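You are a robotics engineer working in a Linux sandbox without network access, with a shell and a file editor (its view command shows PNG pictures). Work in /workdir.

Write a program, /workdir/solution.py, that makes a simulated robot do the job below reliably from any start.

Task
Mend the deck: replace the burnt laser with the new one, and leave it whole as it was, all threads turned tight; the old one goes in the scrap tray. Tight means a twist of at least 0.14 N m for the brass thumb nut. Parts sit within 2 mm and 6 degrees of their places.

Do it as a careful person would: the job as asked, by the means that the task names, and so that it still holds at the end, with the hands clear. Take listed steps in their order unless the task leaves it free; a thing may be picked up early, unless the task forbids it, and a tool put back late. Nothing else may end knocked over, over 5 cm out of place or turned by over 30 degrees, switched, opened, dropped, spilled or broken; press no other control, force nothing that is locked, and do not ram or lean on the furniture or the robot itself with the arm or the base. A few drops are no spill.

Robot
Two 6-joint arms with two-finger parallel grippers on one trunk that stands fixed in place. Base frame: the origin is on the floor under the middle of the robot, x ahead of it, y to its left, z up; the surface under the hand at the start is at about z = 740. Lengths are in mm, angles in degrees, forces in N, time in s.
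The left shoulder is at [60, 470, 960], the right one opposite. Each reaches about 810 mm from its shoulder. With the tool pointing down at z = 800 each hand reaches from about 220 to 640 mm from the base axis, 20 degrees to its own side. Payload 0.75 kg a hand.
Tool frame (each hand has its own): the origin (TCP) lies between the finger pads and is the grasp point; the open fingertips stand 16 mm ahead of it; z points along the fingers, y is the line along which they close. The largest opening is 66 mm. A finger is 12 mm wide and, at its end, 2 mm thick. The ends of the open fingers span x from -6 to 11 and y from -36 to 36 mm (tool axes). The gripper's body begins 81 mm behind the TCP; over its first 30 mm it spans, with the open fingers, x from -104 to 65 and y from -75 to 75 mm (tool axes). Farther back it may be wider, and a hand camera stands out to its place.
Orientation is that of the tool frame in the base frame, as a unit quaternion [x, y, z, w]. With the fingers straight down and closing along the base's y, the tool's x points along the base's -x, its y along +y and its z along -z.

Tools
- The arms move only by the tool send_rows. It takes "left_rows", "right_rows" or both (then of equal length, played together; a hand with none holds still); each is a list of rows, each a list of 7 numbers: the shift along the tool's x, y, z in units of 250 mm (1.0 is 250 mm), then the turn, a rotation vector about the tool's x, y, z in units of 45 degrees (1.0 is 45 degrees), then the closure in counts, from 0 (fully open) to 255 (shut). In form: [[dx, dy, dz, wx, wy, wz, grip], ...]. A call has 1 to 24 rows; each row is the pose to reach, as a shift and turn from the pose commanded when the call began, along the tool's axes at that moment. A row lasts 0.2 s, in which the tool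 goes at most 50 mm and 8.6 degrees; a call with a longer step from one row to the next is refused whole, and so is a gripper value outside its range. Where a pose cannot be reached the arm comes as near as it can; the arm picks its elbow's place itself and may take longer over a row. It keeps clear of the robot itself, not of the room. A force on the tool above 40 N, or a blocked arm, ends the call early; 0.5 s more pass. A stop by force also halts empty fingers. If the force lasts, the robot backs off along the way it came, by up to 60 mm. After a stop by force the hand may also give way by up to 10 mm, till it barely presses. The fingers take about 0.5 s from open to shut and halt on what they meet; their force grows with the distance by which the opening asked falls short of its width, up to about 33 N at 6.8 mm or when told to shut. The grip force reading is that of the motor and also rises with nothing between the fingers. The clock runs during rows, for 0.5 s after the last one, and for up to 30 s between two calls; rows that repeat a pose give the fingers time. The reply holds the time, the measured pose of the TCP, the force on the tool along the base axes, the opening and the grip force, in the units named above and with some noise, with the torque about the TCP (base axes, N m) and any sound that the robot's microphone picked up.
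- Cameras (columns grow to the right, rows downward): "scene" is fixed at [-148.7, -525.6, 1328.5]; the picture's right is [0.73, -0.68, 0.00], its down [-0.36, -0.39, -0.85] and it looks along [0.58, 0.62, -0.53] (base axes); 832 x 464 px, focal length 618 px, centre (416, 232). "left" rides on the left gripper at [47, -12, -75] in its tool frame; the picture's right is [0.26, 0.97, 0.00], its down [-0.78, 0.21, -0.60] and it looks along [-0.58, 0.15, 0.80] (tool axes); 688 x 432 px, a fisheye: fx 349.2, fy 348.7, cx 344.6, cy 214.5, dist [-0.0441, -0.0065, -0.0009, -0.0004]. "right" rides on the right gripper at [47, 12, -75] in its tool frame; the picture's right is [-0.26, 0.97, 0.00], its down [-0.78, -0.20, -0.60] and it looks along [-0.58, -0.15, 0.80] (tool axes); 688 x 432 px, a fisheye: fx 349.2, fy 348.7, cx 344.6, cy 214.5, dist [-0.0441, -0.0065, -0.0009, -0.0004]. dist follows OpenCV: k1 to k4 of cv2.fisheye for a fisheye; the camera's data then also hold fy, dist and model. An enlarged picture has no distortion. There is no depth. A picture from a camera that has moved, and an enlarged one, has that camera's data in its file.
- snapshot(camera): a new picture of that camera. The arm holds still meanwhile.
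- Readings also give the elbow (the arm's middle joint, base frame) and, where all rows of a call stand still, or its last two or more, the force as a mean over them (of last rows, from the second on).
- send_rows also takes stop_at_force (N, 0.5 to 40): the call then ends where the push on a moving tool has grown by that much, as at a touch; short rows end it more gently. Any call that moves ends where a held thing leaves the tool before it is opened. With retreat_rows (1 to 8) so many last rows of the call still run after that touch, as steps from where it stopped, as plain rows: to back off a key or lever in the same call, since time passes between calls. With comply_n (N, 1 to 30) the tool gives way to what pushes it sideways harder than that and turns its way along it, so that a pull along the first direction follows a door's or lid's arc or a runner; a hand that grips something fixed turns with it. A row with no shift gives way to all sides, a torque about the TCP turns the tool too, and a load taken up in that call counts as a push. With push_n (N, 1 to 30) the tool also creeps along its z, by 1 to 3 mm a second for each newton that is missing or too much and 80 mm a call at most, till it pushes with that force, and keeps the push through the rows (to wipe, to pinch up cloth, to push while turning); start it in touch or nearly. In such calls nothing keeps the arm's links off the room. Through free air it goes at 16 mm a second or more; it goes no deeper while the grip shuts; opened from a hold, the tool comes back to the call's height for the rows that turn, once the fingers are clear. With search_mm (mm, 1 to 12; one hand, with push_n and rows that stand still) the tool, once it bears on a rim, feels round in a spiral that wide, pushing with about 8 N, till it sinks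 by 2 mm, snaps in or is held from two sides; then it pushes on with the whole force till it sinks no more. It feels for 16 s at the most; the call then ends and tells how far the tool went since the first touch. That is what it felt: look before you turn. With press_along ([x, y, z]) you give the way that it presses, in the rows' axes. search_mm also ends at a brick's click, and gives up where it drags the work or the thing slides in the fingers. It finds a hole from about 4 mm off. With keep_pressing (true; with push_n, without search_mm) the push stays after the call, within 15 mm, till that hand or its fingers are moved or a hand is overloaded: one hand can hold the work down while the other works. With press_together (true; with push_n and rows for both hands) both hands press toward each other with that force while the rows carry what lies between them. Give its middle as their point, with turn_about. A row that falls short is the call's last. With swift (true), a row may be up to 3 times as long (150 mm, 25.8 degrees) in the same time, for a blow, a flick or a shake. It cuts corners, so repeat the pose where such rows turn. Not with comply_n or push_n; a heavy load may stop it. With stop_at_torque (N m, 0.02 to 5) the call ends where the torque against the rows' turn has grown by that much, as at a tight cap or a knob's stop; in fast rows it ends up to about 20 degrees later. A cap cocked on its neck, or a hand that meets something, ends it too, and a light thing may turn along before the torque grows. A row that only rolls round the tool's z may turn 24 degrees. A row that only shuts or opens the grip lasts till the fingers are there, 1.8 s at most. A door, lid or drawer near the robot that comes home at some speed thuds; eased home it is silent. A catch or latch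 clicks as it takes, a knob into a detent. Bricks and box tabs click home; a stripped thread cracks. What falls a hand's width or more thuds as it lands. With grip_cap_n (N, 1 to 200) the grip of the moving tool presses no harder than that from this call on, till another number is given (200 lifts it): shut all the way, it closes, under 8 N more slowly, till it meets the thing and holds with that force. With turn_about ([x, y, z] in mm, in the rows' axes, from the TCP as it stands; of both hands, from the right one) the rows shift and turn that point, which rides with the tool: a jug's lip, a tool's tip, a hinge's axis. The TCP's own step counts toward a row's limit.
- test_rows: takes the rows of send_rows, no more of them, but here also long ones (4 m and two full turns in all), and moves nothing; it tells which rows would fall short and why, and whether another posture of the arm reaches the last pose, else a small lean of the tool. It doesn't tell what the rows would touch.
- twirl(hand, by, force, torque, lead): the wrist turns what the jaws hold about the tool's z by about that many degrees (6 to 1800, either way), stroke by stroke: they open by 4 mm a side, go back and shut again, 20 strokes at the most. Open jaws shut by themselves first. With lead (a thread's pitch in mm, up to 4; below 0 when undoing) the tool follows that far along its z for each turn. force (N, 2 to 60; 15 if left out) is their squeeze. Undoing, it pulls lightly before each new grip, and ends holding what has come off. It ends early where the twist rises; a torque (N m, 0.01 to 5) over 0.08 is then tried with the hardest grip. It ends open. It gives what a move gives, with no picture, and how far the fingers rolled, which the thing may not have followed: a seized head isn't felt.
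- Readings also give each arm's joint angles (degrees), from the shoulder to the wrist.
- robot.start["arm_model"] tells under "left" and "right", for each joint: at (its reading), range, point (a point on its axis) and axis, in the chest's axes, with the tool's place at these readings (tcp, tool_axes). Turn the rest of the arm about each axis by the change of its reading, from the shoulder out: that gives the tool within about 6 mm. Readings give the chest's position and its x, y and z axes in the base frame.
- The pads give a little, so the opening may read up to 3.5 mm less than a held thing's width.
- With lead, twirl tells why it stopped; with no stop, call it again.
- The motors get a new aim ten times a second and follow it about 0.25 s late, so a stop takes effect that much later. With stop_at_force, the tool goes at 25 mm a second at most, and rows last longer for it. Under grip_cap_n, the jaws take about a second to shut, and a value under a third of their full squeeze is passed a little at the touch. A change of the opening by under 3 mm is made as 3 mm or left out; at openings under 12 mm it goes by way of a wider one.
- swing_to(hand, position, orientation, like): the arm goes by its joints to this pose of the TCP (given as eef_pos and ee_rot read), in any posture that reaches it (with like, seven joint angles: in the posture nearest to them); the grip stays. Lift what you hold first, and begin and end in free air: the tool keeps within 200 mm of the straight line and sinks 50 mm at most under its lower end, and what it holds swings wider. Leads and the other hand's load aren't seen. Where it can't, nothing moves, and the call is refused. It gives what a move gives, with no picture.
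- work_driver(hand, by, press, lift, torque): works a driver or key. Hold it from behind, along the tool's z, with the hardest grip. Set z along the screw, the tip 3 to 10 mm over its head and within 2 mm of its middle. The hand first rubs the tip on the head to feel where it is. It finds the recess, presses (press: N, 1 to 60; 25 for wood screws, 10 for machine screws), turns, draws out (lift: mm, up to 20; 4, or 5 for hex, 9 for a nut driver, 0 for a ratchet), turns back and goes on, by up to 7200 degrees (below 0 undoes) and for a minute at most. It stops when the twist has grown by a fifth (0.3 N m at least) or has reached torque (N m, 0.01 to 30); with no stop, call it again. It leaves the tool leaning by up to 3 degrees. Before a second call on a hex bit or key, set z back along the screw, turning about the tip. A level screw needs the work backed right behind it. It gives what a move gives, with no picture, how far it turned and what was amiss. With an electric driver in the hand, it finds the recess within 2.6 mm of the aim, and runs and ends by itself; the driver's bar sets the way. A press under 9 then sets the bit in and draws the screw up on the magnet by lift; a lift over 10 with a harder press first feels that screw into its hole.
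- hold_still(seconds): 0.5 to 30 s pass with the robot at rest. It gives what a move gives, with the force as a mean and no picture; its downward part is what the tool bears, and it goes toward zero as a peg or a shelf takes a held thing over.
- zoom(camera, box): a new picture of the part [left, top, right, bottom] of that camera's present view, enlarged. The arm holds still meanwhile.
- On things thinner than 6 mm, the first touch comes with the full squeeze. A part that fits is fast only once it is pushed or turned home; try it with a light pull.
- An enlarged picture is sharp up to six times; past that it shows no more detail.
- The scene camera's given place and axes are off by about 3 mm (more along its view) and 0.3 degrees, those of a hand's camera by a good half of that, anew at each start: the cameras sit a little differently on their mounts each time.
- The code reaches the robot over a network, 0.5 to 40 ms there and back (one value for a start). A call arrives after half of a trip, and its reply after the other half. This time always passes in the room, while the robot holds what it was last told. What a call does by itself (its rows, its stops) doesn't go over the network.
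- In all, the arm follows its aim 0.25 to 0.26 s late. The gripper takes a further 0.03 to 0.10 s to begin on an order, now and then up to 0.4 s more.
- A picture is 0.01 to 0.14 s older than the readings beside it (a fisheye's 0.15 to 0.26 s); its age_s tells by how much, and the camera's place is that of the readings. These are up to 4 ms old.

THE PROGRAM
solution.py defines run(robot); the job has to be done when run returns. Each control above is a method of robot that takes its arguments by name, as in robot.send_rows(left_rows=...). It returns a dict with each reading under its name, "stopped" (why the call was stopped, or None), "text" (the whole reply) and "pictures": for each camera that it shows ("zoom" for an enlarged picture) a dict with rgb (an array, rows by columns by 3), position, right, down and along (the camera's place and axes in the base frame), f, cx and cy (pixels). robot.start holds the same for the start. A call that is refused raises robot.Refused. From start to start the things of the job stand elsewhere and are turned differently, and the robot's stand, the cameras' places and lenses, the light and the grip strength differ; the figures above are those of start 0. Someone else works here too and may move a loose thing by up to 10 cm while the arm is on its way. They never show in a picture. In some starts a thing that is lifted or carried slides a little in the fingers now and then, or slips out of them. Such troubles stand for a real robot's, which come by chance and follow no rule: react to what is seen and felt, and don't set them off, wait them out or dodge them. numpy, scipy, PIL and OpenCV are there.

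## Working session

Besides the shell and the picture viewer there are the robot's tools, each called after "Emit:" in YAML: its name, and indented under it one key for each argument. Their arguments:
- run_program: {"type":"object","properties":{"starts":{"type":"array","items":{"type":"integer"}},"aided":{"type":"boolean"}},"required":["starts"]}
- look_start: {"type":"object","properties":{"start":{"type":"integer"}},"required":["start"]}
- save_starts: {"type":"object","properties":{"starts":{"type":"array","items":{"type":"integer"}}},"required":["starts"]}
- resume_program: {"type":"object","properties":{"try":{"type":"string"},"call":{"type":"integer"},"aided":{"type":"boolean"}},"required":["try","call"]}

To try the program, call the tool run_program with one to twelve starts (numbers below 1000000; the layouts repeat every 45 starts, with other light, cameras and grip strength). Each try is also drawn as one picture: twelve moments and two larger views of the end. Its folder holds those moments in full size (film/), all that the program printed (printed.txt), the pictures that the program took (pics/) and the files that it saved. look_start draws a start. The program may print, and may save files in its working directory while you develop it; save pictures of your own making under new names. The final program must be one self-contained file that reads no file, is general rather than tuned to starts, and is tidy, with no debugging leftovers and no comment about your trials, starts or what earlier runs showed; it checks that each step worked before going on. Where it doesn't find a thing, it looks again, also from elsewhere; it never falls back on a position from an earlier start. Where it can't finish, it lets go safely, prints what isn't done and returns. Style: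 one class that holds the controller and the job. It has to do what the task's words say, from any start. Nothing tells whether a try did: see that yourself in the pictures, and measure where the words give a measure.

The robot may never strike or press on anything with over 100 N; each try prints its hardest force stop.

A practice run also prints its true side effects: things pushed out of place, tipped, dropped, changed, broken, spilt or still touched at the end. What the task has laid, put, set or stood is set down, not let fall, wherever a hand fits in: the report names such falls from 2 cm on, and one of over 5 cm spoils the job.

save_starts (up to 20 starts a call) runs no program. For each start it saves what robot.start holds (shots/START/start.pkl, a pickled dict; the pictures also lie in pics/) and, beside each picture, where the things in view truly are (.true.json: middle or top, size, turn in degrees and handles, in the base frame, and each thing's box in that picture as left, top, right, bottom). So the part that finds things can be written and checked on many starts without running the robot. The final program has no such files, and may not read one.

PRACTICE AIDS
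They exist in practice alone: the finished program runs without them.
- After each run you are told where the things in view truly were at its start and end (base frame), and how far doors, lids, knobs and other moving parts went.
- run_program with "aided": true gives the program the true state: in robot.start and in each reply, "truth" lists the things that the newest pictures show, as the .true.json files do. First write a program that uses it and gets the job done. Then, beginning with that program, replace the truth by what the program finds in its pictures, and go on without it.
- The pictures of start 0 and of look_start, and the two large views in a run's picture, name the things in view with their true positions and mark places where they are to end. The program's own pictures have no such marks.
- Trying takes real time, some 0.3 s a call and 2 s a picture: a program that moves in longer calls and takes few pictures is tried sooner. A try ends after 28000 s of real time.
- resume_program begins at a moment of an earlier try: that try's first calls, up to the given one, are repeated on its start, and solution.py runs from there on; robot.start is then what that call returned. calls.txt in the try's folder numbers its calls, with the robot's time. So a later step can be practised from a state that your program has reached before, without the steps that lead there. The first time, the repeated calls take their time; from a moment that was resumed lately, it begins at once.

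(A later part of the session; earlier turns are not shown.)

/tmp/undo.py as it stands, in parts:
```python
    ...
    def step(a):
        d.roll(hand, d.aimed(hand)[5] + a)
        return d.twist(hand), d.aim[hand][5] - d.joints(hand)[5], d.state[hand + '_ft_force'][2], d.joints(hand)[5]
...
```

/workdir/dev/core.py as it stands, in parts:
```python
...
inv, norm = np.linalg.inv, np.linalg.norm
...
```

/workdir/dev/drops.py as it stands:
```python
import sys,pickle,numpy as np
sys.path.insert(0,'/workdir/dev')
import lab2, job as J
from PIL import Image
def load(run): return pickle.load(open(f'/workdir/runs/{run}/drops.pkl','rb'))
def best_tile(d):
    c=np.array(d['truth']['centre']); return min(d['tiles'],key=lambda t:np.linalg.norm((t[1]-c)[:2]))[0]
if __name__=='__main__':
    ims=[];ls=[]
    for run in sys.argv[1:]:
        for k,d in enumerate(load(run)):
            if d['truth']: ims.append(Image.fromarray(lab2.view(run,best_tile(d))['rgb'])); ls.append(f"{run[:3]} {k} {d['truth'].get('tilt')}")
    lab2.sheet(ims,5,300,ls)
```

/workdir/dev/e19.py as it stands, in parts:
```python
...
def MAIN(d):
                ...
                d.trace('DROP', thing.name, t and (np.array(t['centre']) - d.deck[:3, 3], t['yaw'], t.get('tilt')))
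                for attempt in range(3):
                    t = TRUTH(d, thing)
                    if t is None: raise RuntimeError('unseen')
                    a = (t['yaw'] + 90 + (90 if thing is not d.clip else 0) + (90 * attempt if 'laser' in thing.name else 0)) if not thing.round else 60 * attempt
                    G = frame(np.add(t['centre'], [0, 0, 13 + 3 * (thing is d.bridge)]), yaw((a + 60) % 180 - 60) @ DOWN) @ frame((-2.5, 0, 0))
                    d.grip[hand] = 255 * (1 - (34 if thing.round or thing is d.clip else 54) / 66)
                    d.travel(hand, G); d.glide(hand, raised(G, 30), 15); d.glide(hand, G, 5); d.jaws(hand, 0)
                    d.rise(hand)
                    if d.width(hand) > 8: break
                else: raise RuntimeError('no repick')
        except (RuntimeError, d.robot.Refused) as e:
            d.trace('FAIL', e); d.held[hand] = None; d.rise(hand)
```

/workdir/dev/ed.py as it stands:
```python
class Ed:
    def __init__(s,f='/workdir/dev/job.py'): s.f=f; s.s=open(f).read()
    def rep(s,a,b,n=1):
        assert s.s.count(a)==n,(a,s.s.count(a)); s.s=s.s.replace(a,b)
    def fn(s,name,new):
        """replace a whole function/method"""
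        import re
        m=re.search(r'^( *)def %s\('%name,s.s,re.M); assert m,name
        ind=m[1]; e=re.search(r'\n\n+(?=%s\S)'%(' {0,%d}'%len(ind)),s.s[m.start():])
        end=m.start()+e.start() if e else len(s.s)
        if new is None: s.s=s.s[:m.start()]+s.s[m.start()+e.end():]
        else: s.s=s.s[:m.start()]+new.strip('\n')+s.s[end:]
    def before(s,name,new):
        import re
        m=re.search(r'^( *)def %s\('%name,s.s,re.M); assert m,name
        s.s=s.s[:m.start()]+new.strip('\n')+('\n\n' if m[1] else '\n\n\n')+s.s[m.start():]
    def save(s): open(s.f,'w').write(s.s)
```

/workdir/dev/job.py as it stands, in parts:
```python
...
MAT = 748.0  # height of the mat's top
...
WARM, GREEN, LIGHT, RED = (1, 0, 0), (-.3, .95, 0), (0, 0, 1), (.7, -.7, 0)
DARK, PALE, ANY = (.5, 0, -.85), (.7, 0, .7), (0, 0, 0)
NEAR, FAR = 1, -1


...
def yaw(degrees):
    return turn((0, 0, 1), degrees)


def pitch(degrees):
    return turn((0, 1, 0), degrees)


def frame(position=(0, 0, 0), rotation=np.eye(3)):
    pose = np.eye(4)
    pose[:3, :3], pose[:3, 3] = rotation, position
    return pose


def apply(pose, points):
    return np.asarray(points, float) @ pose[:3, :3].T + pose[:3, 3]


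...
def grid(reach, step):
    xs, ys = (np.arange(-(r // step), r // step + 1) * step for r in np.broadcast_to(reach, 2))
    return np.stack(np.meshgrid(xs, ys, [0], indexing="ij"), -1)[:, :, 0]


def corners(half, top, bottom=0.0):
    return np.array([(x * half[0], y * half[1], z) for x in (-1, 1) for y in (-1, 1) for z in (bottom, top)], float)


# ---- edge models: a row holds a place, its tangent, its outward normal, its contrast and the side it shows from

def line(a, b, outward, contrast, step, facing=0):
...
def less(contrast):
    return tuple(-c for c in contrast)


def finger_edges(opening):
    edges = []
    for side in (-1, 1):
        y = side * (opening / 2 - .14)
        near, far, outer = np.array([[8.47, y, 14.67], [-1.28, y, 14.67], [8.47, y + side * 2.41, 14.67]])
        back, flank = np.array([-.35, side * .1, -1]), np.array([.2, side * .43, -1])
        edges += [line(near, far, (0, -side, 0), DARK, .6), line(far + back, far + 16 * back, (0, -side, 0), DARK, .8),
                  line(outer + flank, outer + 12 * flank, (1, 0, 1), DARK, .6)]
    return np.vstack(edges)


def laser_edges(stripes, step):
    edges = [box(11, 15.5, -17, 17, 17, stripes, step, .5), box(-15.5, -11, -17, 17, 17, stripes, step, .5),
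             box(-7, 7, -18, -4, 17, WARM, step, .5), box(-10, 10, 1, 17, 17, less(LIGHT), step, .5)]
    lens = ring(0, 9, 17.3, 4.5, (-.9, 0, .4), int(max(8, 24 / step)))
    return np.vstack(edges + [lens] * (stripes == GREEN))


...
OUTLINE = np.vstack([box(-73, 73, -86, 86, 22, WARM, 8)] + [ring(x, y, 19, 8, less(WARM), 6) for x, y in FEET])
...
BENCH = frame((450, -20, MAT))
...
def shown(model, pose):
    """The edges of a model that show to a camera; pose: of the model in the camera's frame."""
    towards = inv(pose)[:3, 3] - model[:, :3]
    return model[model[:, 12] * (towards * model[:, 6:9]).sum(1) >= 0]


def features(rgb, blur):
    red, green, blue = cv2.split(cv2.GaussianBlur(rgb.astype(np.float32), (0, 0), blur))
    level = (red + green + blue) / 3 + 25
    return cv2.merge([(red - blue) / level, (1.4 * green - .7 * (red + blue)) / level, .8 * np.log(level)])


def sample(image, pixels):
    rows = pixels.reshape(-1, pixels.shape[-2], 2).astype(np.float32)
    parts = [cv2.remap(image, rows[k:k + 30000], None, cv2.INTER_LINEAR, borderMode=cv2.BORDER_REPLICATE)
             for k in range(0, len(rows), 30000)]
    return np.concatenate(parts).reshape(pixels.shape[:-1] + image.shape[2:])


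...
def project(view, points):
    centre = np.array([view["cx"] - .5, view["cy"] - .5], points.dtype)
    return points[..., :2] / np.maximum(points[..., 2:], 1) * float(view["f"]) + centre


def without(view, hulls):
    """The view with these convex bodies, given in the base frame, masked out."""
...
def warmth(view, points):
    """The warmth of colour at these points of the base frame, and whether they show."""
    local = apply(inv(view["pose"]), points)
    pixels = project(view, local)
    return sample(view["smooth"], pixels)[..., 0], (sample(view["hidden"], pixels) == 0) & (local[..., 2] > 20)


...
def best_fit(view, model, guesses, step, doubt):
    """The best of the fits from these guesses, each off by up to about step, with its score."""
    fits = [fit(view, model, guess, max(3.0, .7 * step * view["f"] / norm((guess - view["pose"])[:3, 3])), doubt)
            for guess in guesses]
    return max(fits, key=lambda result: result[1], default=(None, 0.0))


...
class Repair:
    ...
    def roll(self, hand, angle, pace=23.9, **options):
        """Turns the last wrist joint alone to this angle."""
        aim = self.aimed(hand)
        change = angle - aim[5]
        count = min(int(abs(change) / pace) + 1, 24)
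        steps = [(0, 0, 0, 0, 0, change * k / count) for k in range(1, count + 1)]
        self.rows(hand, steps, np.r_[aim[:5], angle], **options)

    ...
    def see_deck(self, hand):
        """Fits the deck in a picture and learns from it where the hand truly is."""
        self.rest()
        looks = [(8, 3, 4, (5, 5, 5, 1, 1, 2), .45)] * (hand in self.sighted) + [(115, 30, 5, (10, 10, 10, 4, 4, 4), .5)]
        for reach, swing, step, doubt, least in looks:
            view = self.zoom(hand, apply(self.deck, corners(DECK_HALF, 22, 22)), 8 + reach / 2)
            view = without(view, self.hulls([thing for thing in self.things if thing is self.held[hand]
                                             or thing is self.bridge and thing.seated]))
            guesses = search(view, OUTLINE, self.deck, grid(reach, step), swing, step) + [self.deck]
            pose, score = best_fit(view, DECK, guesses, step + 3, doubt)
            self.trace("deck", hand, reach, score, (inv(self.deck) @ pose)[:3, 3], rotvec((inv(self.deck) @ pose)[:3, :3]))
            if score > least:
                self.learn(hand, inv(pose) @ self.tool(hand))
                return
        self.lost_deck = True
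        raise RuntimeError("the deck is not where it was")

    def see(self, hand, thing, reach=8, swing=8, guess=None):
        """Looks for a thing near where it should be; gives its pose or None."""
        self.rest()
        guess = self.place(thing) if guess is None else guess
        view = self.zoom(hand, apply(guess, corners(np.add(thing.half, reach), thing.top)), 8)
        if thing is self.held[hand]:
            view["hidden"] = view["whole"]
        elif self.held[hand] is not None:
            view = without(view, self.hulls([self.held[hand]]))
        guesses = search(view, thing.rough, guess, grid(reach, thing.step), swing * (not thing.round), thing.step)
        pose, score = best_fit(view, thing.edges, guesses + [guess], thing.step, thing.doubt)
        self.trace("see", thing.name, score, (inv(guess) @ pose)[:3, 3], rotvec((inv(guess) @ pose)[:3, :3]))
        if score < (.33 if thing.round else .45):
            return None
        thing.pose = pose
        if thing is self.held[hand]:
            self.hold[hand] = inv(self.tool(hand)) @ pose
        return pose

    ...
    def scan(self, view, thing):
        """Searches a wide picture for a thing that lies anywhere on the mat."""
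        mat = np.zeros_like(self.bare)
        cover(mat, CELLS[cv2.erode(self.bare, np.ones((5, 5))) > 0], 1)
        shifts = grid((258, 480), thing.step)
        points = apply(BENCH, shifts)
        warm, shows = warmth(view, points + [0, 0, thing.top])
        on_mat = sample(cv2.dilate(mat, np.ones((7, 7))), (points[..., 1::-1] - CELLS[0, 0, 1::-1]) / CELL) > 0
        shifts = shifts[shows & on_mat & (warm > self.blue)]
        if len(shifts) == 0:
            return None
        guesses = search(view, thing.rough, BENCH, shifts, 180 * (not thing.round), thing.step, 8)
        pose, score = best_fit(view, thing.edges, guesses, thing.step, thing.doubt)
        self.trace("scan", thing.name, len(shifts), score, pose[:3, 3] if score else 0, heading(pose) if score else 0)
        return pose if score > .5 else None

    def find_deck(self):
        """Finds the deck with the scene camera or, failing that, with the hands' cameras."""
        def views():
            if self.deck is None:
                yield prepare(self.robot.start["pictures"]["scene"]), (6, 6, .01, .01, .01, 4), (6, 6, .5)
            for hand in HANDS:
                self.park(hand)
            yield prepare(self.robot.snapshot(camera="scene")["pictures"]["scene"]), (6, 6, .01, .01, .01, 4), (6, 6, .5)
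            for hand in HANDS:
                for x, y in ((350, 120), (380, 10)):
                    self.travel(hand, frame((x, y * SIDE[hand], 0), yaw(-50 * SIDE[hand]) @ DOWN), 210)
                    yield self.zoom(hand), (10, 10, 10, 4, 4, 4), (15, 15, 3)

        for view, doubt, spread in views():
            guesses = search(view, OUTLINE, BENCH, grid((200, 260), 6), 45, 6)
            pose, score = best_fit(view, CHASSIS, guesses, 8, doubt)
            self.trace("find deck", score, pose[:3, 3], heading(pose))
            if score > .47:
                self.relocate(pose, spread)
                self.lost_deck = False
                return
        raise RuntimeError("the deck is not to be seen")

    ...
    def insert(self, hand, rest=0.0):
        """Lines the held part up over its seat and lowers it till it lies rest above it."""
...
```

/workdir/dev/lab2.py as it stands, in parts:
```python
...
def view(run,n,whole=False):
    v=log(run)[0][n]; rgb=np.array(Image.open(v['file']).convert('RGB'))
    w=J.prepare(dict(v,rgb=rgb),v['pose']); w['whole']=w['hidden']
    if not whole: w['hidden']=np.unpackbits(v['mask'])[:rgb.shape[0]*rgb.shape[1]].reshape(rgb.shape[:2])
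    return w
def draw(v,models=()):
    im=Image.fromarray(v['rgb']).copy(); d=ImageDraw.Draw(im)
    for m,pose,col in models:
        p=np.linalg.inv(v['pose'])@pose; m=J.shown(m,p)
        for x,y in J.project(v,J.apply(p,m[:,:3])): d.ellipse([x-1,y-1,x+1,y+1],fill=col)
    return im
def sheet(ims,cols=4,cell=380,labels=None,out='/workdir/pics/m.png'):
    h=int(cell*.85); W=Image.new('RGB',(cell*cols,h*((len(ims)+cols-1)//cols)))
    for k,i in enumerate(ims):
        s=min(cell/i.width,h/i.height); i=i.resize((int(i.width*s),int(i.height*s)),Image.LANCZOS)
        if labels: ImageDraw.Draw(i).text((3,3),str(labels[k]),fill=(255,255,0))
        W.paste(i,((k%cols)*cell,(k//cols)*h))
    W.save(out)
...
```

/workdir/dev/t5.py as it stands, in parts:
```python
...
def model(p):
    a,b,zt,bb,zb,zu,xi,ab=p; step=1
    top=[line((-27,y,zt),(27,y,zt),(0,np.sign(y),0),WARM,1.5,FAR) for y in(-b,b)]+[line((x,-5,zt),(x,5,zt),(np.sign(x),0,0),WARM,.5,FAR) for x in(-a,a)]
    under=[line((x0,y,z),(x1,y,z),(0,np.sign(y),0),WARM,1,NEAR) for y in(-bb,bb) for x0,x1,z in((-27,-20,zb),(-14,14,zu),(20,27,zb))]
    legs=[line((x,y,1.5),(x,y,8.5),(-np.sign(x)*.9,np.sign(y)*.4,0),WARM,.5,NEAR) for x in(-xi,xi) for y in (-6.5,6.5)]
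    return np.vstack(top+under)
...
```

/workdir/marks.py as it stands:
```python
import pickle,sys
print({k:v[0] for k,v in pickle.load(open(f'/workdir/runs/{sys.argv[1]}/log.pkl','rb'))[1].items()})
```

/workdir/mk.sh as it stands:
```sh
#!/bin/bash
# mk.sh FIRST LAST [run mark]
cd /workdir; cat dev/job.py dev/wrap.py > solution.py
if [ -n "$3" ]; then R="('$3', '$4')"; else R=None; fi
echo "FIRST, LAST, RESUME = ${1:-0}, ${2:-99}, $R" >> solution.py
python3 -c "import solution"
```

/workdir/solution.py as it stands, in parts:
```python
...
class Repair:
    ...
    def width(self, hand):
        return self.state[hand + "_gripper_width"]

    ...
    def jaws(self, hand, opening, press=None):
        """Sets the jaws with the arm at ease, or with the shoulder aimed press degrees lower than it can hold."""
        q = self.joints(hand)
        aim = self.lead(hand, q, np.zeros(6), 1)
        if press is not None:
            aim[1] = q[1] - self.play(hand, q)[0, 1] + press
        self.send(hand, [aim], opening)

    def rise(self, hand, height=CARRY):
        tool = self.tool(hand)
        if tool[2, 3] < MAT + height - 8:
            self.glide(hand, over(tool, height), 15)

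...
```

View /workdir/pics/m.png

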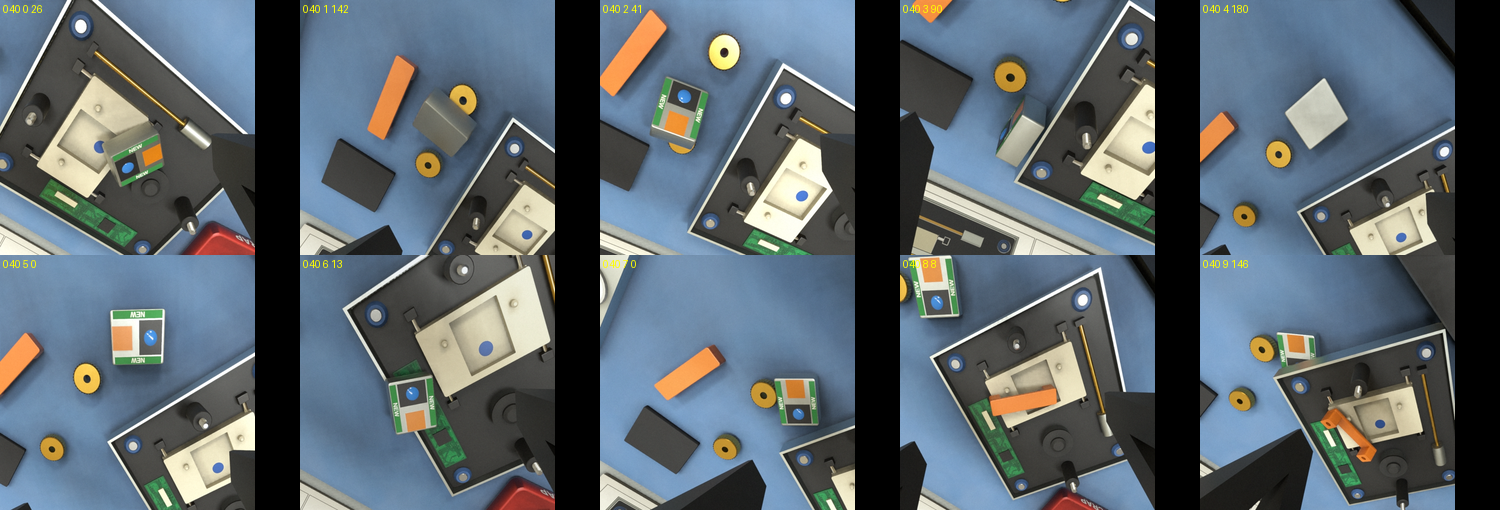

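```bash
cd /workdir && python3 - <<'E'
s=open('dev/e19.py').read()
s=s.replace("""                    d.rise(hand)
                    if d.width(hand) > 8: break""","""                    ok = any(-2.5 < d.width(hand) - w < 1 for w in (*(2 * np.array(thing.half)), thing.top))
                    if not ok: d.jaws(hand, d.width(hand) + 14)
                    d.rise(hand)
                    if ok and d.width(hand) > 8: break""")
open('dev/e19.py','w').write(s)
E
python3 marks.py 034_start70; python3 marks.py 034_start72;  python3 marks.py 034_start69; python3 marks.py 034_start62
./mk.sh 0 0 034_start70 "fasten right nut" && cat dev/e19.py >> solution.py && echo "SEED = 2; PLAN = lambda d: [(d.nuts[0], 10), (d.nuts[1], 8)]" >> solution.py
```

```text
{'survey': 0, 'draw_near': 22, 'take_off right nut': 22, 'take_off left nut': 84, 'take_off bridge': 153, 'take_off clip': 178, 'scrap': 201, 'install new laser': 226, 'install clip': 277, 'install bridge': 324, 'fasten right nut': 360, 'recover 398': 398, 'fasten left nut': 505, 'put_back': 613, 'empty_hands': 613, 'withdraw': 613}
{'survey': 0, 'draw_near': 22, 'take_off right nut': 36, 'take_off left nut': 104, 'take_off bridge': 171, 'take_off clip': 194, 'scrap': 217, 'install new laser': 266, 'install clip': 326, 'install bridge': 371, 'fasten right nut': 431, 'fasten left nut': 540, 'put_back': 639, 'empty_hands': 653, 'withdraw': 653}
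{'survey': 0, 'draw_near': 22, 'take_off right nut': 22, 'take_off left nut': 86, 'take_off bridge': 156, 'take_off clip': 180, 'scrap': 203, 'install new laser': 231, 'install clip': 277, 'install bridge': 319, 'fasten right nut': 381, 'fasten left nut': 487, 'put_back': 622, 'empty_hands': 636, 'withdraw': 636}
{'survey': 0, 'draw_near': 22, 'take_off right nut': 40, 'take_off left nut': 105, 'take_off bridge': 177, 'take_off clip': 202, 'scrap': 226, 'install new laser': 252, 'install clip': 297, 'install bridge': 335, 'fasten right nut': 397, 'fasten left nut': 510, 'put_back': 619, 'empty_hands': 635, 'withdraw': 635}
```

Emit:
resume_program:
  try: "034_start70"
  call: 360
  aided: true

```text
start 70: the program ran to its end; ended at 814 s after 446 calls; force stops 1, the hardest at 46 N; side effects: none; picture: runs/041_start70/film.png
truly, at the start (base frame, mm): new laser middle [385.0, -220.0, 756.0], turned -180.0 degrees; clamp bridge middle [365.0, 10.0, 798.0], turned -90.0 degrees; laser clip middle [365.0, -26.0, 782.0], turned -90.0 degrees; brass thumb nut middle [365.0, 80.0, 808.0], turned -90.0 degrees; brass thumb nut middle [365.0, -60.0, 808.0], turned -90.0 degrees; burnt laser middle [365.0, -16.0, 776.0], turned -90.0 degrees; scrap tray top [330.0, 171.0, 752.0], turned -157.0 degrees; drive deck chassis middle [365.0, 10.0, 779.0], turned -90.0 degrees; scrap tray middle [330.0, 171.0, 759.0], turned -157.0 degrees; blue job tray middle [325.0, 10.0, 767.0], turned -90.0 degrees; leaflet middle [580.0, 10.0, 873.0], turned -90.0 degrees
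truly, at the end (base frame, mm): new laser middle [365.0, -20.0, 776.0], turned -90.0 degrees; clamp bridge middle [425.0, 10.0, 782.0], turned -132.0 degrees; laser clip middle [365.0, -30.0, 783.0], turned -90.0 degrees; brass thumb nut middle [394.0, -92.0, 755.0], turned 23.0 degrees; brass thumb nut middle [348.0, -72.0, 776.0], turned -152.0 degrees; burnt laser middle [331.0, 171.0, 760.0], turned 132.0 degrees; scrap tray top [330.0, 171.0, 752.0], turned -157.0 degrees; drive deck chassis middle [365.0, 6.0, 779.0], turned -90.0 degrees; blue job tray middle [325.0, 10.0, 767.0], turned -90.0 degrees; leaflet middle [580.0, 10.0, 873.0], turned -90.0 degrees; scrap tray middle [330.0, 171.0, 759.0], turned -157.0 degrees
truly, parts that move: white parts box inner wall turns from 90 (shut) to 0 (open) degrees: 0 at the start, 0 to 0 on the way, 0 at the end; white parts box wall top turns from 90 (shut) to 0 (open) degrees: -0 at the start, -0 to -0 on the way, -0 at the end; white parts box left front ear turns from 90 (shut) to 0 (open) degrees: -0 at the start, -0 to -0 on the way, -0 at the end; white parts box front wall turns from 90 (shut) to 0 (open) degrees: -0 at the start, -0 to -0 on the way, -0 at the end
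```

```bash
cd /workdir && grep "DROP\|FAIL\|stopped" runs/041_start70/trace.txt | cut -c1-150; ./mk.sh 0 0 034_start69 "install clip" && cat dev/e19.py >> solution.py && echo "SEED = 3; PLAN = lambda d: [(d.clip, 10), (d.nuts[0], 6), (d.bridge, 5)]" >> solution.py;  python3 dev/drops.py 041_start70
```

```text
 477.9 #393 DROP right nut (array([-34.98, -73.86,  26.  ]), 21.0, 47)
 496.4 #418 DROP right nut (array([  7.69, -25.05,  60.  ]), -21.0, 0)
 511.0 #443 DROP right nut (array([-65.19, -38.13,  27.  ]), 157.0, 152)
 526.9 #468 DROP right nut (array([ -99.32, -118.9 ,    7.  ]), 161.0, 180)
 543.5 #493 DROP right nut (array([ 64.74, -31.59,  27.  ]), 114.0, 98)
 564.3 #519 DROP right nut (array([-16.54, -77.62,  29.  ]), -121.0, 111)
   #540 send_rows ['stopped in row 8 (right hand): the force on the tool passed its limit at 46 N (the readings are from after the stop); the commande
 589.3 #540 FAIL stopped in row 8 (right hand): the force on the tool passed its limit at 46 N (the readings are from after the stop); the commanded p
 651.0 #599 DROP left nut (array([-34.78,  -7.58,  34.  ]), 134.0, 0)
 670.4 #624 DROP left nut (array([-112.72,  -29.53,    7.  ]), 4.0, 0)
 687.6 #649 DROP left nut (array([ 10.82, -15.53,  58.  ]), 60.0, 6)
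 704.6 #674 DROP left nut (array([  -7.15, -112.37,    7.  ]), 155.0, 0)
 730.5 #707 DROP left nut (array([ 66.49, -44.55,  27.  ]), 2.0, 152)
 747.3 #732 DROP left nut (array([ 63.81, -45.16,  25.  ]), 160.0, 43)
 763.7 #757 DROP left nut (array([  -5.29, -260.13,   11.  ]), -55.0, 90)
 783.2 #782 DROP left nut (array([ 29.33, -98.2 ,   7.  ]), 14.0, 0)
 814.0 #806 FAIL no repick
```

View /workdir/pics/m.png

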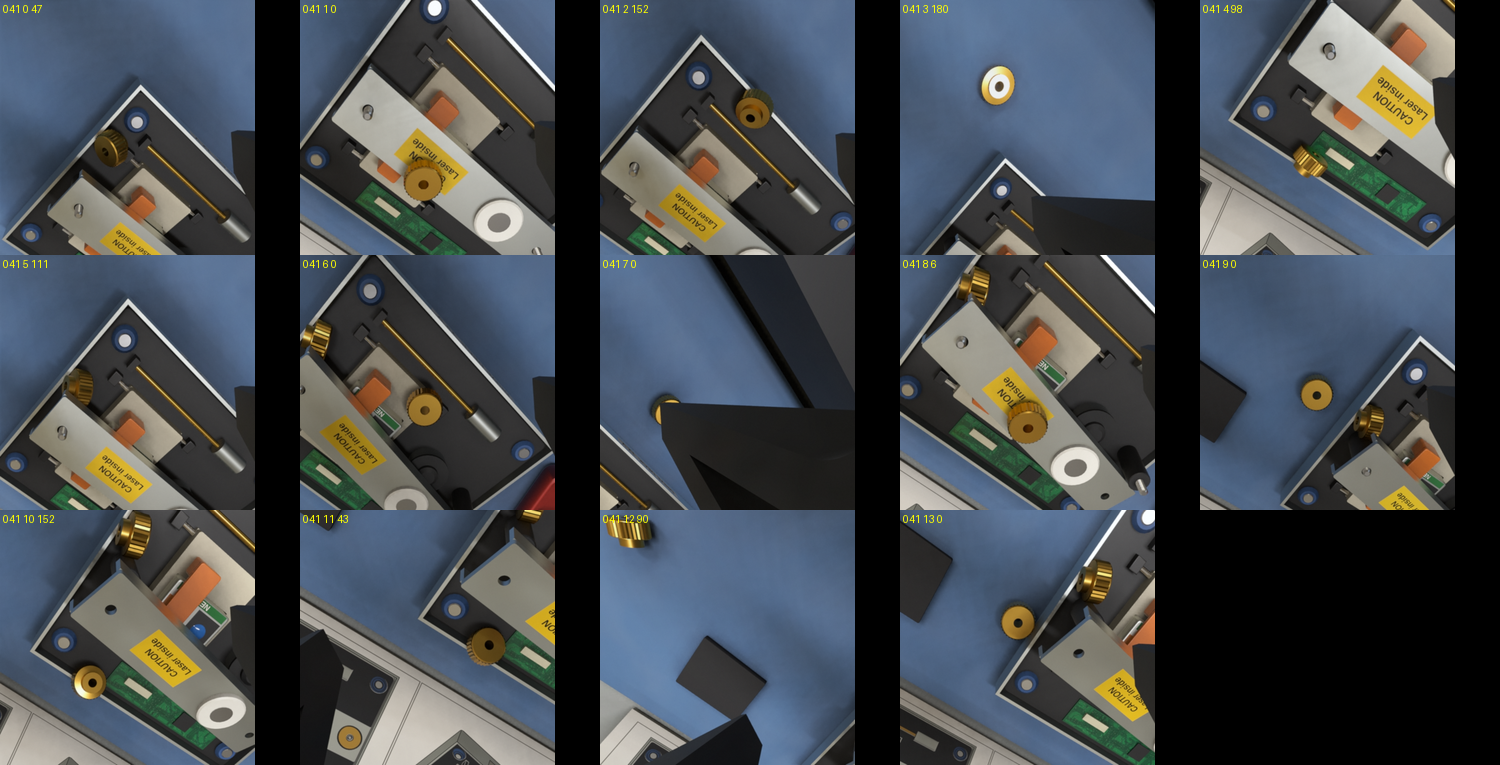

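Emit:
resume_program:
  try: "034_start69"
  call: 277
  aided: true

```text
start 69: the program ran to its end; ended at 577 s after 263 calls; force stops 2, the hardest at 40 N; side effects: drive nut1 is still touched; picture: runs/042_start69/film.png
truly, at the start (base frame, mm): new laser middle [408.0, -196.0, 760.0], turned -179.0 degrees; clamp bridge middle [365.0, 10.0, 798.0], turned -90.0 degrees; laser clip middle [365.0, -26.0, 782.0], turned -90.0 degrees; brass thumb nut middle [365.0, 80.0, 808.0], turned -90.0 degrees; brass thumb nut middle [365.0, -60.0, 808.0], turned -90.0 degrees; burnt laser middle [365.0, -16.0, 776.0], turned -90.0 degrees; scrap tray top [380.0, 225.0, 752.0], turned -90.0 degrees; scrap tray middle [380.0, 225.0, 759.0], turned -90.0 degrees; drive deck chassis middle [365.0, 10.0, 779.0], turned -90.0 degrees; blue job tray middle [325.0, 10.0, 767.0], turned -90.0 degrees; leaflet middle [580.0, 10.0, 873.0], turned -90.0 degrees
truly, at the end (base frame, mm): new laser middle [336.0, -52.0, 784.0], turned -82.0 degrees; clamp bridge middle [244.0, 129.0, 756.0], turned -89.0 degrees; laser clip middle [265.0, -60.0, 755.0], turned -151.0 degrees; brass thumb nut middle [318.0, 136.0, 755.0], turned 11.0 degrees; brass thumb nut middle [359.0, -76.0, 832.0], turned 15.0 degrees; burnt laser middle [379.0, 226.0, 760.0], turned 143.0 degrees; scrap tray top [380.0, 225.0, 752.0], turned -90.0 degrees; drive deck chassis middle [332.0, -26.0, 787.0], turned -82.0 degrees; blue job tray middle [325.0, 10.0, 767.0], turned -90.0 degrees; leaflet middle [604.0, 15.0, 873.0], turned -90.0 degrees; scrap tray middle [380.0, 225.0, 759.0], turned -90.0 degrees
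truly, parts that move: white parts box inner wall turns from 90 (shut) to 0 (open) degrees: 0 at the start, 0 to 0 on the way, 0 at the end; white parts box wall top turns from 90 (shut) to 0 (open) degrees: -0 at the start, -0 to -0 on the way, -0 at the end; white parts box left front ear turns from 90 (shut) to 0 (open) degrees: -0 at the start, -0 to -0 on the way, -0 at the end; white parts box front wall turns from 90 (shut) to 0 (open) degrees: -0 at the start, -0 to -0 on the way, -0 at the end
```

```bash
cd /workdir && grep "DROP\|FAIL\|stopped" runs/042_start69/trace.txt | cut -c1-130; python3 dev/drops.py 042_start69
```

```text
 375.4 #310 DROP clip (array([-95.24, -66.93,   7.  ]), -158.0, 90)
 405.4 #334 FAIL no repick
 431.0 #367 DROP right nut (array([-63.05, -61.78,  28.  ]), -109.0, 141)
 445.7 #392 DROP right nut (array([ 116.75, -214.96,    9.  ]), 113.0, 121)
 474.0 #426 DROP right nut (array([-55.46, -52.29,  25.  ]), 66.0, 43)
 490.1 #451 DROP right nut (array([ 120.49, -140.92,    3.  ]), 1.0, 90)
 533.9 #494 DROP right nut (array([-118.6 , -111.65,    7.  ]), -7.0, 180)
 551.6 #519 DROP right nut (array([ 15.13, -65.11,  23.  ]), 8.0, 180)
   #534 send_rows ['stopped in row 5 (right hand): the force on the tool passed its limit at 40 N (the readings are from after the
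 571.9 #534 FAIL stopped in row 5 (right hand): the force on the tool passed its limit at 40 N (the readings are from after the st
   #538 send_rows ['stopped in row 2 (right hand): the force on the tool passed its limit at 40 N (the readings are from after the
 575.8 #538 FAIL stopped in row 2 (right hand): the force on the tool passed its limit at 40 N (the readings are from after the st
```

View /workdir/pics/m.png

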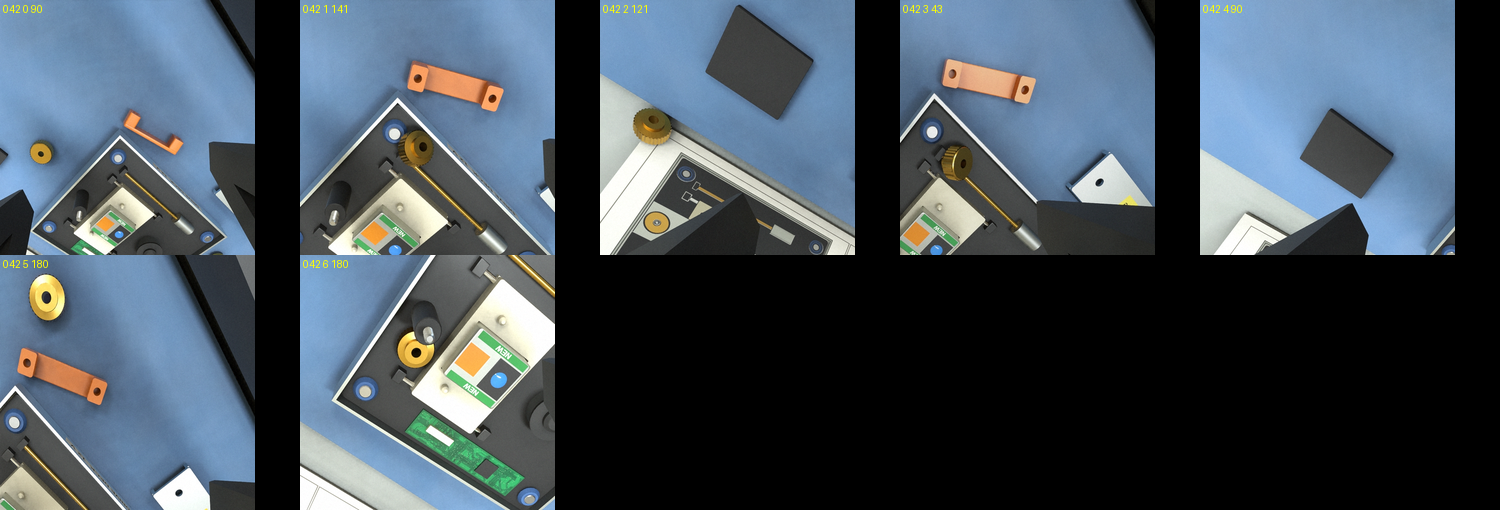

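```bash
cd /workdir && python3 - <<'E'
import sys; sys.path.insert(0,'dev')
from ed import Ed
e=Ed()
e.rep('''NEAR, FAR = 1, -1
''','''NEAR, FAR = 1, -1  # edges that show where they face the camera, or face away from it
UP = np.array([0, 0, 1.0])
''')
e.rep('''# ---- edge models: a row holds a place, its tangent, its outward normal, its contrast and the side it shows from
''','''# ---- edge models: a row holds a place, its tangent, its outward normal, its contrast and the normals of two faces;
# it shows where just one of these faces the camera
''')
e.fn('line','''
def line(a, b, outward, contrast, step, facing=0, faces=(UP, 0 * UP)):
    a, b = np.array(a, float), np.array(b, float)
    count = max(2, int(norm(b - a) / step))
    points = a + (b - a) * ((np.arange(count) + .5) / count)[:, None]
    front = facing * np.array(outward) if facing else faces[0]
    return np.hstack([points, np.tile(np.r_[(b - a) / norm(b - a), outward, contrast, front, faces[1]], (count, 1))])
''')
e.fn('ring','''
def ring(x, y, z, radius, contrast, count=24, facing=0, face=UP):
    angle = np.arange(count) * 2 * np.pi / count
    outward = np.c_[np.cos(angle), np.sin(angle), 0 * angle]
    tangent, one = np.cross(UP, outward), np.ones((count, 1))
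    front = facing * outward if facing else one * face
    return np.hstack([outward * radius + [x, y, z], tangent, outward, one * contrast, front, one * 0 * UP])


def prism(outline, axis, contrast):
    """The silhouette, from any side, of an outline drawn out along an axis round which it runs anticlockwise."""
    outline, end = np.array(outline, float), np.array(axis) / norm(axis)
    sides = np.cross(np.roll(outline, -1, 0) - outline, end)
    sides /= norm(sides, axis=1, keepdims=True)
    edges = []
    for a, b, side, before in zip(outline, np.roll(outline, -1, 0), sides, np.roll(sides, 1, 0)):
        for first, last, other in ((a, b, -end), (a + axis, b + axis, end), (a, a + axis, before)):
            edges.append(line(first, last, (side + other) / norm(side + other), contrast, 1.3, faces=(side, other)))
    return np.vstack(edges)
''')
e.rep('''        edges += [line(near, far, (0, -side, 0), DARK, .6), line(far + back, far + 16 * back, (0, -side, 0), DARK, .8),
                  line(outer + flank, outer + 12 * flank, (1, 0, 1), DARK, .6)]
    return np.vstack(edges)''','''        lines = ((near, far, (0, -side, 0), DARK, .6), (far + back, far + 16 * back, (0, -side, 0), DARK, .8),
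                 (outer + flank, outer + 12 * flank, (1, 0, 1), DARK, .6))
        edges += [line(*arguments, faces=(-UP, 0 * UP)) for arguments in lines]
    return np.vstack(edges)''')
e.rep('''    return model[model[:, 12] * (towards * model[:, 6:9]).sum(1) >= 0]''','''    return model[((towards * model[:, 12:15]).sum(1) > 0) != ((towards * model[:, 15:]).sum(1) > 0)]''')
e.fn('search','''
def spins(model, swing, step):
    """Turns about the vertical by up to swing, each of which moves a model's rim by step."""
    pace = np.degrees(step / norm(model[:, :2], axis=1).max())
    return [frame(rotation=yaw(angle)) for angle in np.arange(-(swing // pace), swing // pace + 1) * pace]


def search(view, model, guess, shifts, turns, step, count=4):
    """The likeliest poses of a model among these shifts and turns of guess."""
    pose, shifts, turns = inv(view["pose"]) @ guess, shifts.reshape(-1, 3), np.array(turns)
    scale = view["f"] / np.median(norm(apply(pose, shifts), axis=1))
    image = features(view["rgb"], max(.8, .35 * step * scale))
    clear = (1 - view["hidden"]).astype(np.float32)
    moved = (shifts @ pose[:3, :3].T).astype(np.float32)[:, None]
    scores = []
    for turned in turns:
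        edges = shown(model, pose @ frame(shifts.mean(0)) @ turned)
        sides = [apply(pose @ turned, edges[:, :3] + side * edges[:, 6:9]) for side in (-.8 * step, .8 * step)]
        inner, outer = (project(view, moved + points.astype(np.float32)) for points in sides)
        contrast = ((sample(image, inner) - sample(image, outer)) * edges[:, 9:12].astype(np.float32)).sum(2)
        seen = sample(clear, inner) * sample(clear, outer)
        scores.append((np.clip(contrast / .3, -1, 1) * seen).sum(1) / (seen.sum(1) + .25 * len(edges)))
    scores, found, rim = np.array(scores), [], norm(model[:, :2], axis=1).max()
    for _ in range(count):
        t, s = np.unravel_index(scores.argmax(), scores.shape)
        if scores[t, s] > 0:
            found.append(guess @ frame(shifts[s]) @ turns[t])
        alike = rim * norm((turns - turns[t])[:, :3, :3], axis=(1, 2)) < 3.5 * step
        scores[np.ix_(alike, norm(shifts - shifts[s], axis=1) < 2.5 * step)] = 0
    return found
''')
e.rep("search(view, OUTLINE, self.deck, grid(reach, step), swing, step)","search(view, OUTLINE, self.deck, grid(reach, step), spins(OUTLINE, swing, step), step)")
e.rep("""        guesses = search(view, thing.rough, guess, grid(reach, thing.step), swing * (not thing.round), thing.step)
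""","""        turns = spins(thing.rough, swing * (not thing.round), thing.step)
        guesses = search(view, thing.rough, guess, grid(reach, thing.step), turns, thing.step)
""")
e.rep("""        guesses = search(view, thing.rough, BENCH, shifts, 180 * (not thing.round), thing.step, 8)
""","""        guesses = search(view, thing.rough, BENCH, shifts, spins(thing.rough, 180, thing.step), thing.step, 8)
""")
e.rep("search(view, OUTLINE, BENCH, grid((200, 260), 6), 45, 6)","search(view, OUTLINE, BENCH, grid((200, 260), 6), spins(OUTLINE, 45, 6), 6)")
e.save()
E
cat > dev/h1.py <<'E'
import sys,time; sys.path.insert(0,'/workdir/dev')
from job import *
import job as J, lab2, drops
np.set_printoptions(precision=2,suppress=True,linewidth=200)
def circle(r,z): return ring(0,0,z,r,ANY,20)[:,:3]
BODY={'nut':np.vstack([prism(circle(10.4,5.3),(0,0,8.4),WARM),ring(0,0,0,6.3,ANY,30,face=-UP),ring(0,0,0,2.85,less(LIGHT),20,face=-UP),ring(0,0,14,2.85,less(LIGHT),20)]),
 'laser':np.vstack([prism([(16,19,0),(-16,19,0),(-16,-19,0),(16,-19,0)],(0,0,17),PALE),laser_edges(GREEN,1.5)]),
 'clip':np.vstack([prism([(x,7,z) for x,z in ((-29,0),(-17,0),(-17,10.7),(17,10.7),(17,0),(29,0),(29,13),(-29,13))],(0,-14,0),WARM)]+[ring(x,0,0,2.5,less(LIGHT),16,face=-UP) for x in (-23,23)])}
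TOP={'nut':14,'laser':17,'clip':13}
def tumbles(kind,step=3.5):
    out=[]
    for tilt in range(0,181,30):
        n=1 if kind=='nut' else max(1,int(10*np.sin(np.radians(tilt))))
        for way in np.arange(n)*360/n:
            for s in spins(BODY[kind],180,step):
                out.append(s@frame(rotation=pitch(tilt)@yaw(way))@frame((0,0,-TOP[kind]/2)))
    return out
def tile(view,kind,c,h):
    body=BODY[kind]; shifts=grid(36,3).reshape(-1,3); guess=frame((*c[:2],MAT+h))
    warm,shows=warmth(view,apply(guess,shifts))
    shifts=shifts[shows&(warm>(-.1 if kind=='laser' else .3))]
    if len(shifts)==0: return None,0,0
    gs=search(view,body[::3],guess,shifts,T[kind],3,12)
    best=(None,0,0)
    for g in gs:
        p,s=best_fit(view,body,[g],4,(12,12,12,15,15,15))
        m=(s-.35)*len(shown(body,inv(view['pose'])@p))
        if m>best[2]: best=(p,s,m)
    return best
T={k:tumbles(k) for k in BODY}
if __name__=='__main__':
  ims=[];ls=[]
  for run in sys.argv[1:]:
    for k,d in enumerate(drops.load(run)):
        if not d['truth']: continue
        kind=d['name'].split()[-1]; t0=time.time(); res=[]
        for n,c in d['tiles']:
            v=lab2.view(run,n); places=lab2.log(run)[0][n]['places']
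            things={t.name:t for t in lab2.log(run)[2]['things']}
            v=without(v,[apply(p,corners(np.add(things[nm].half,1),things[nm].top)) for nm,p in places.items() if p is not None and nm!=d['name'] and nm.split()[-1] in (kind,)])
            res.append((*tile(v,kind,c,22),n))
        res=sorted([r for r in res if r[0] is not None],key=lambda r:-r[2]); tc=np.array(d['truth']['centre'])
        cen=lambda p:apply(p,(0,0,TOP[kind]/2))
        print(run[:3],k,kind,d['truth'].get('tilt'),'%.0fs'%(time.time()-t0),*['| %s %.0f %.2f %.0f'%(np.round(cen(p)-tc),np.degrees(np.arccos(p[2,2])),s,m) for p,s,m,n in res[:3]],flush=True)
        if res: ims.append(lab2.draw(lab2.view(run,res[0][3]),[(BODY[kind],res[0][0],(255,0,255))])); ls.append(f'{run[:3]} {k}')
  lab2.sheet(ims,6,250,ls,out='/workdir/pics/h_%s.png'%sys.argv[1][:3])
E
python3 dev/h1.py 040_start68 > /tmp/a.txt & python3 dev/h1.py 041_start70 042_start69; wait; cat /tmp/a.txt
```

```text
041 0 nut 47 1s | [-2. -1.  4.] 48 0.44 7
041 1 nut 0 1s | [  1.  27. -40.] 66 0.35 0
041 2 nut 152 1s | [  0.   5. -13.] 49 0.43 6 | [99. 10. -2.] 62 0.45 5
041 3 nut 180 0s | [ 1. -2. 13.] 172 0.61 27
041 4 nut 98 1s | [-32.  -0.  -6.] 103 0.47 9 | [-51.  30.  -3.] 101 0.39 2 | [-59.  -0.  -5.] 70 0.36 1
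041 5 nut 111 1s | [29. 47. -6.] 63 0.39 3
041 6 nut 0 1s | [-0.  1. -0.] 2 0.65 22 | [-21. 108.  -9.] 124 0.42 7 | [ 21. -73. -16.] 73 0.35 0
041 7 nut 0 1s | [ 2. -6. 14.] 140 0.46 12
041 8 nut 6 1s | [ 12.  14. -31.] 4 0.36 1
041 9 nut 0 0s | [-0. -1.  4.] 4 0.72 26
041 10 nut 152 1s | [ 1. -1. -1.] 35 0.63 20 | [ 4.  2. -6.] 41 0.52 12 | [-80. -33.  -6.] 60 0.36 1
041 11 nut 43 1s | [-1. -0.  3.] 49 0.69 24 | [-81. -26.  -7.] 90 0.42 5
041 12 nut 90 0s
041 13 nut 0 1s | [ 3.  2. -2.] 15 0.73 27 | [-3. 98. 16.] 63 0.40 5 | [-56.  69.  10.] 87 0.39 3
042 0 clip 90 3s | [ 5.  4. -1.] 72 0.62 44 | [-4. 17. 14.] 59 0.56 35 | [107.  33.  16.] 93 0.50 25
042 1 nut 141 1s | [ 6.  4. -5.] 53 0.45 7
042 2 nut 121 0s | [-166.  203.   13.] 90 0.47 6 | [-201.  137.   13.] 94 0.40 5
042 3 nut 43 1s | [4. 1. 7.] 46 0.59 17 | [3. 1. 5.] 41 0.51 12 | [-32. -31.  -4.] 90 0.40 4
042 4 nut 90 0s
042 5 nut 180 1s | [3. 4. 3.] 1 0.76 29 | [32. 16. 15.] 89 0.41 4 | [ 11. 188.  17.] 99 0.38 3
042 6 nut 180 0s | [2. 1. 2.] 13 0.63 20
040 0 laser 26 31s | [-52. -73.  -8.] 89 0.58 31 | [-54.  28. -14.] 89 0.55 26 | [ 38. -36.  -2.] 120 0.54 25
040 1 laser 142 27s | [56. 93. 21.] 60 0.50 19 | [-39.   2.   7.] 90 0.49 19 | [60. 94. 14.] 60 0.49 18
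040 2 laser 41 22s | [-2. -2. -2.] 42 0.65 96 | [-29. -43.   4.] 82 0.49 44 | [-58. 109.   4.] 88 0.55 26
040 3 laser 90 22s | [-14.  65.  17.] 59 0.51 21 | [-95.  20.   5.] 114 0.48 18 | [-100.   53.    4.] 114 0.42 9
040 4 laser 180 20s | [-2. -3. -2.] 178 0.70 46 | [57. 40. 12.] 74 0.58 31 | [-0. -4.  1.] 153 0.51 21
040 5 laser 0 21s | [-3. -2. -2.] 2 0.75 119 | [ -1. 110.  14.] 89 0.63 36 | [56. 92. 11.] 85 0.47 16
040 6 laser 13 22s | [-1.  2. -2.] 21 0.59 78 | [-53. -52.  -9.] 89 0.53 23 | [-78.  32.  -2.] 111 0.51 22
040 7 laser 0 28s | [-1. -3. -3.] 8 0.59 78 | [-31. 107.  26.] 90 0.63 37 | [-123.  -51.   14.] 87 0.55 27
040 8 clip 8 2s | [-2.  0.  1.] 27 0.59 39 | [-56.  50.  -8.] 59 0.55 33
040 9 clip 146 3s | [ 14.  24. -20.] 87 0.51 30 | [  8. -74. -26.] 84 0.48 22 | [ 19.  50. -26.] 121 0.48 21
```

View /workdir/pics/h_041.png

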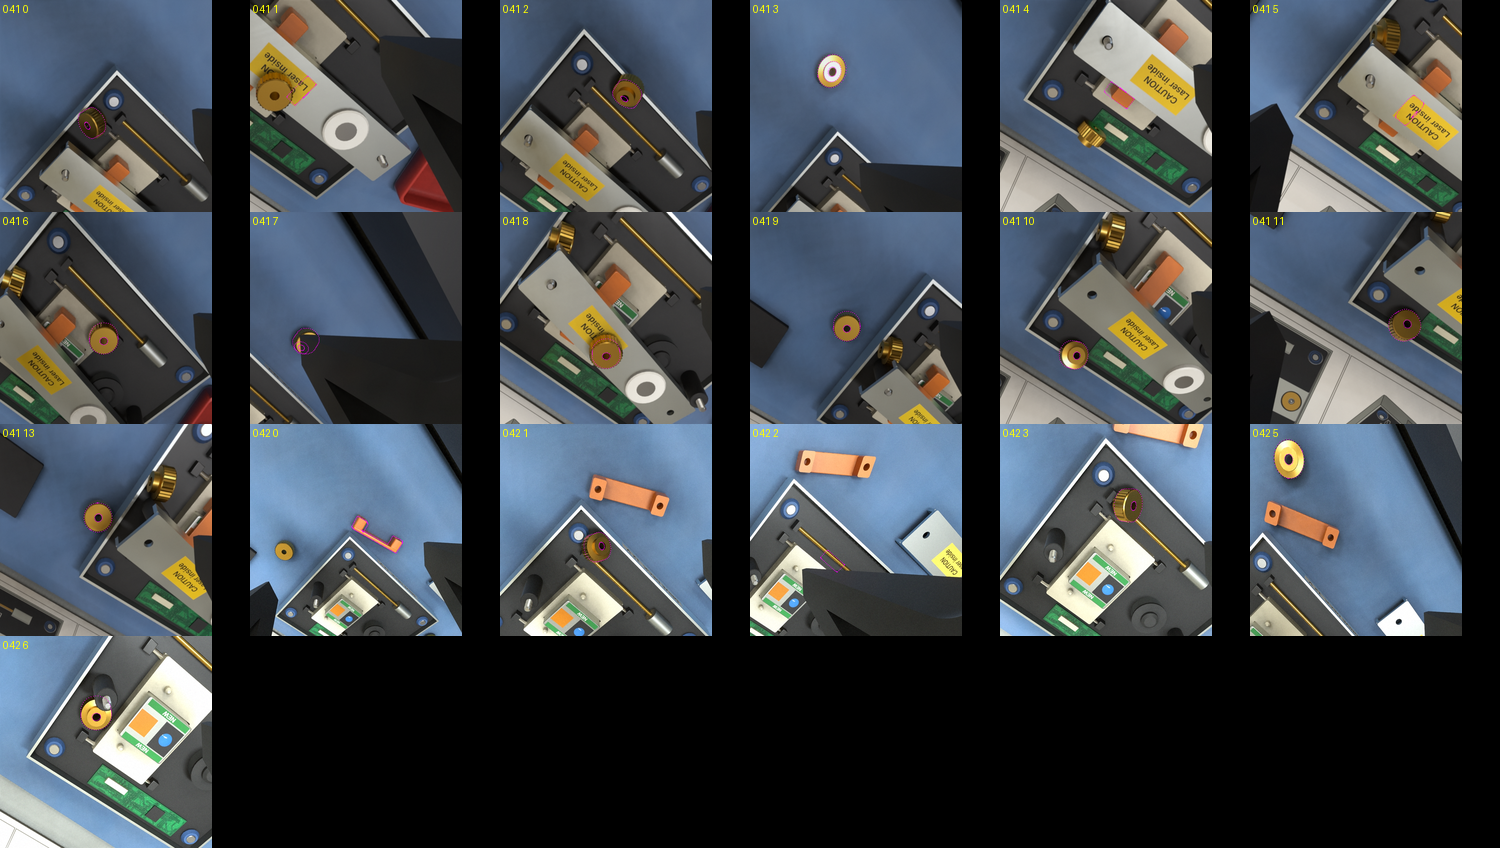

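```bash
cd /workdir && python3 - <<'E'
import sys; sys.path.insert(0,'dev')
from ed import Ed
e=Ed()
e.rep('''    image = features(view["rgb"], max(.8, .35 * step * scale))
''','''    image = cv2.GaussianBlur(view["smooth"], (0, 0), max(.3, .33 * step * scale))
''')
e.rep('''    scores = []
    for turned in turns:''','''    sums, counts = [], []
    for turned in turns:''')
e.rep('''        scores.append((np.clip(contrast / .3, -1, 1) * seen).sum(1) / (seen.sum(1) + .25 * len(edges)))
    scores, found, rim = np.array(scores), [], norm(model[:, :2], axis=1).max()''','''        sums.append((np.clip(contrast / .3, -1, 1) * seen).sum(1))
        counts.append(seen.sum(1))
    scores = np.array(sums) / (np.array(counts) + .25 * np.max(counts) + 1)
    found, rim = [], norm(model[:, :2], axis=1).max()''')
e.save()
E
cat > /tmp/col.py <<'E'
import sys; sys.path.insert(0,'/workdir/dev')
from job import *
import lab2, drops
ims=[]
def tint(view,hue):
    warm,green,light=cv2.split(view['smooth'])
    return np.clip((warm-.25)/.25,0,1)*np.clip(2-np.abs(np.degrees(np.arctan2(green,warm))-hue)/8,0,1)
for run,ks in (('041_start70',(1,2,4,5,10)),('042_start69',(0,1,5,6)),('040_start68',(8,9,2))):
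    D=drops.load(run)
    for k in ks:
        v=lab2.view(run,drops.best_tile(D[k])); w,g,l=cv2.split(v['smooth'])
        h=np.degrees(np.arctan2(g,w)); hsv=np.dstack([np.clip((h+30)*2.5,0,170),np.full_like(h,255),np.clip(w*300,0,255)]).astype(np.uint8)
        ims.append(lab2.Image.fromarray(cv2.cvtColor(hsv,cv2.COLOR_HSV2RGB)))
        hist=np.histogram(h[w>.45],np.arange(-30,41,5))[0]; print(run,k,hist//100)
lab2.sheet(ims,6,250)
E
python3 /tmp/col.py
```

```text
041_start70 1 [  0   0   0  50  28   0   3  22 102  63  73   0   0   0]
041_start70 2 [ 0  0  0 37 28  0  4 30 54 54 90  0  0  0]
041_start70 4 [  0   0   0  68  30   0   0   4  37  56 162   0   0   0]
041_start70 5 [  0   0   0  36  28   0   0  20  51  38 102   0   0   0]
041_start70 10 [  0   0   0 118  19   0   3  31 100  32 133   0   0   0]
042_start69 0 [ 0  2  2  3 15 15 10  0 24 12  2  0  0  0]
042_start69 1 [  0   1   4  43 117   0  25   7  44  37   7   0   0   0]
042_start69 5 [ 0  0  3 58 95  0  0  0 15 36 28  9  2  0]
042_start69 6 [ 0  0  0  0  0  0 17 32 33 45  3  1  1  0]
040_start68 8 [ 1  0  0  0 83 36  0  1 19 15  0  0  0  0]
040_start68 9 [ 0  0  0  2 55 29  1  1 69  4  1  0  0  0]
040_start68 2 [ 0  0  1  5 96 59 25  1 14  4  4  6 11  2]
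```

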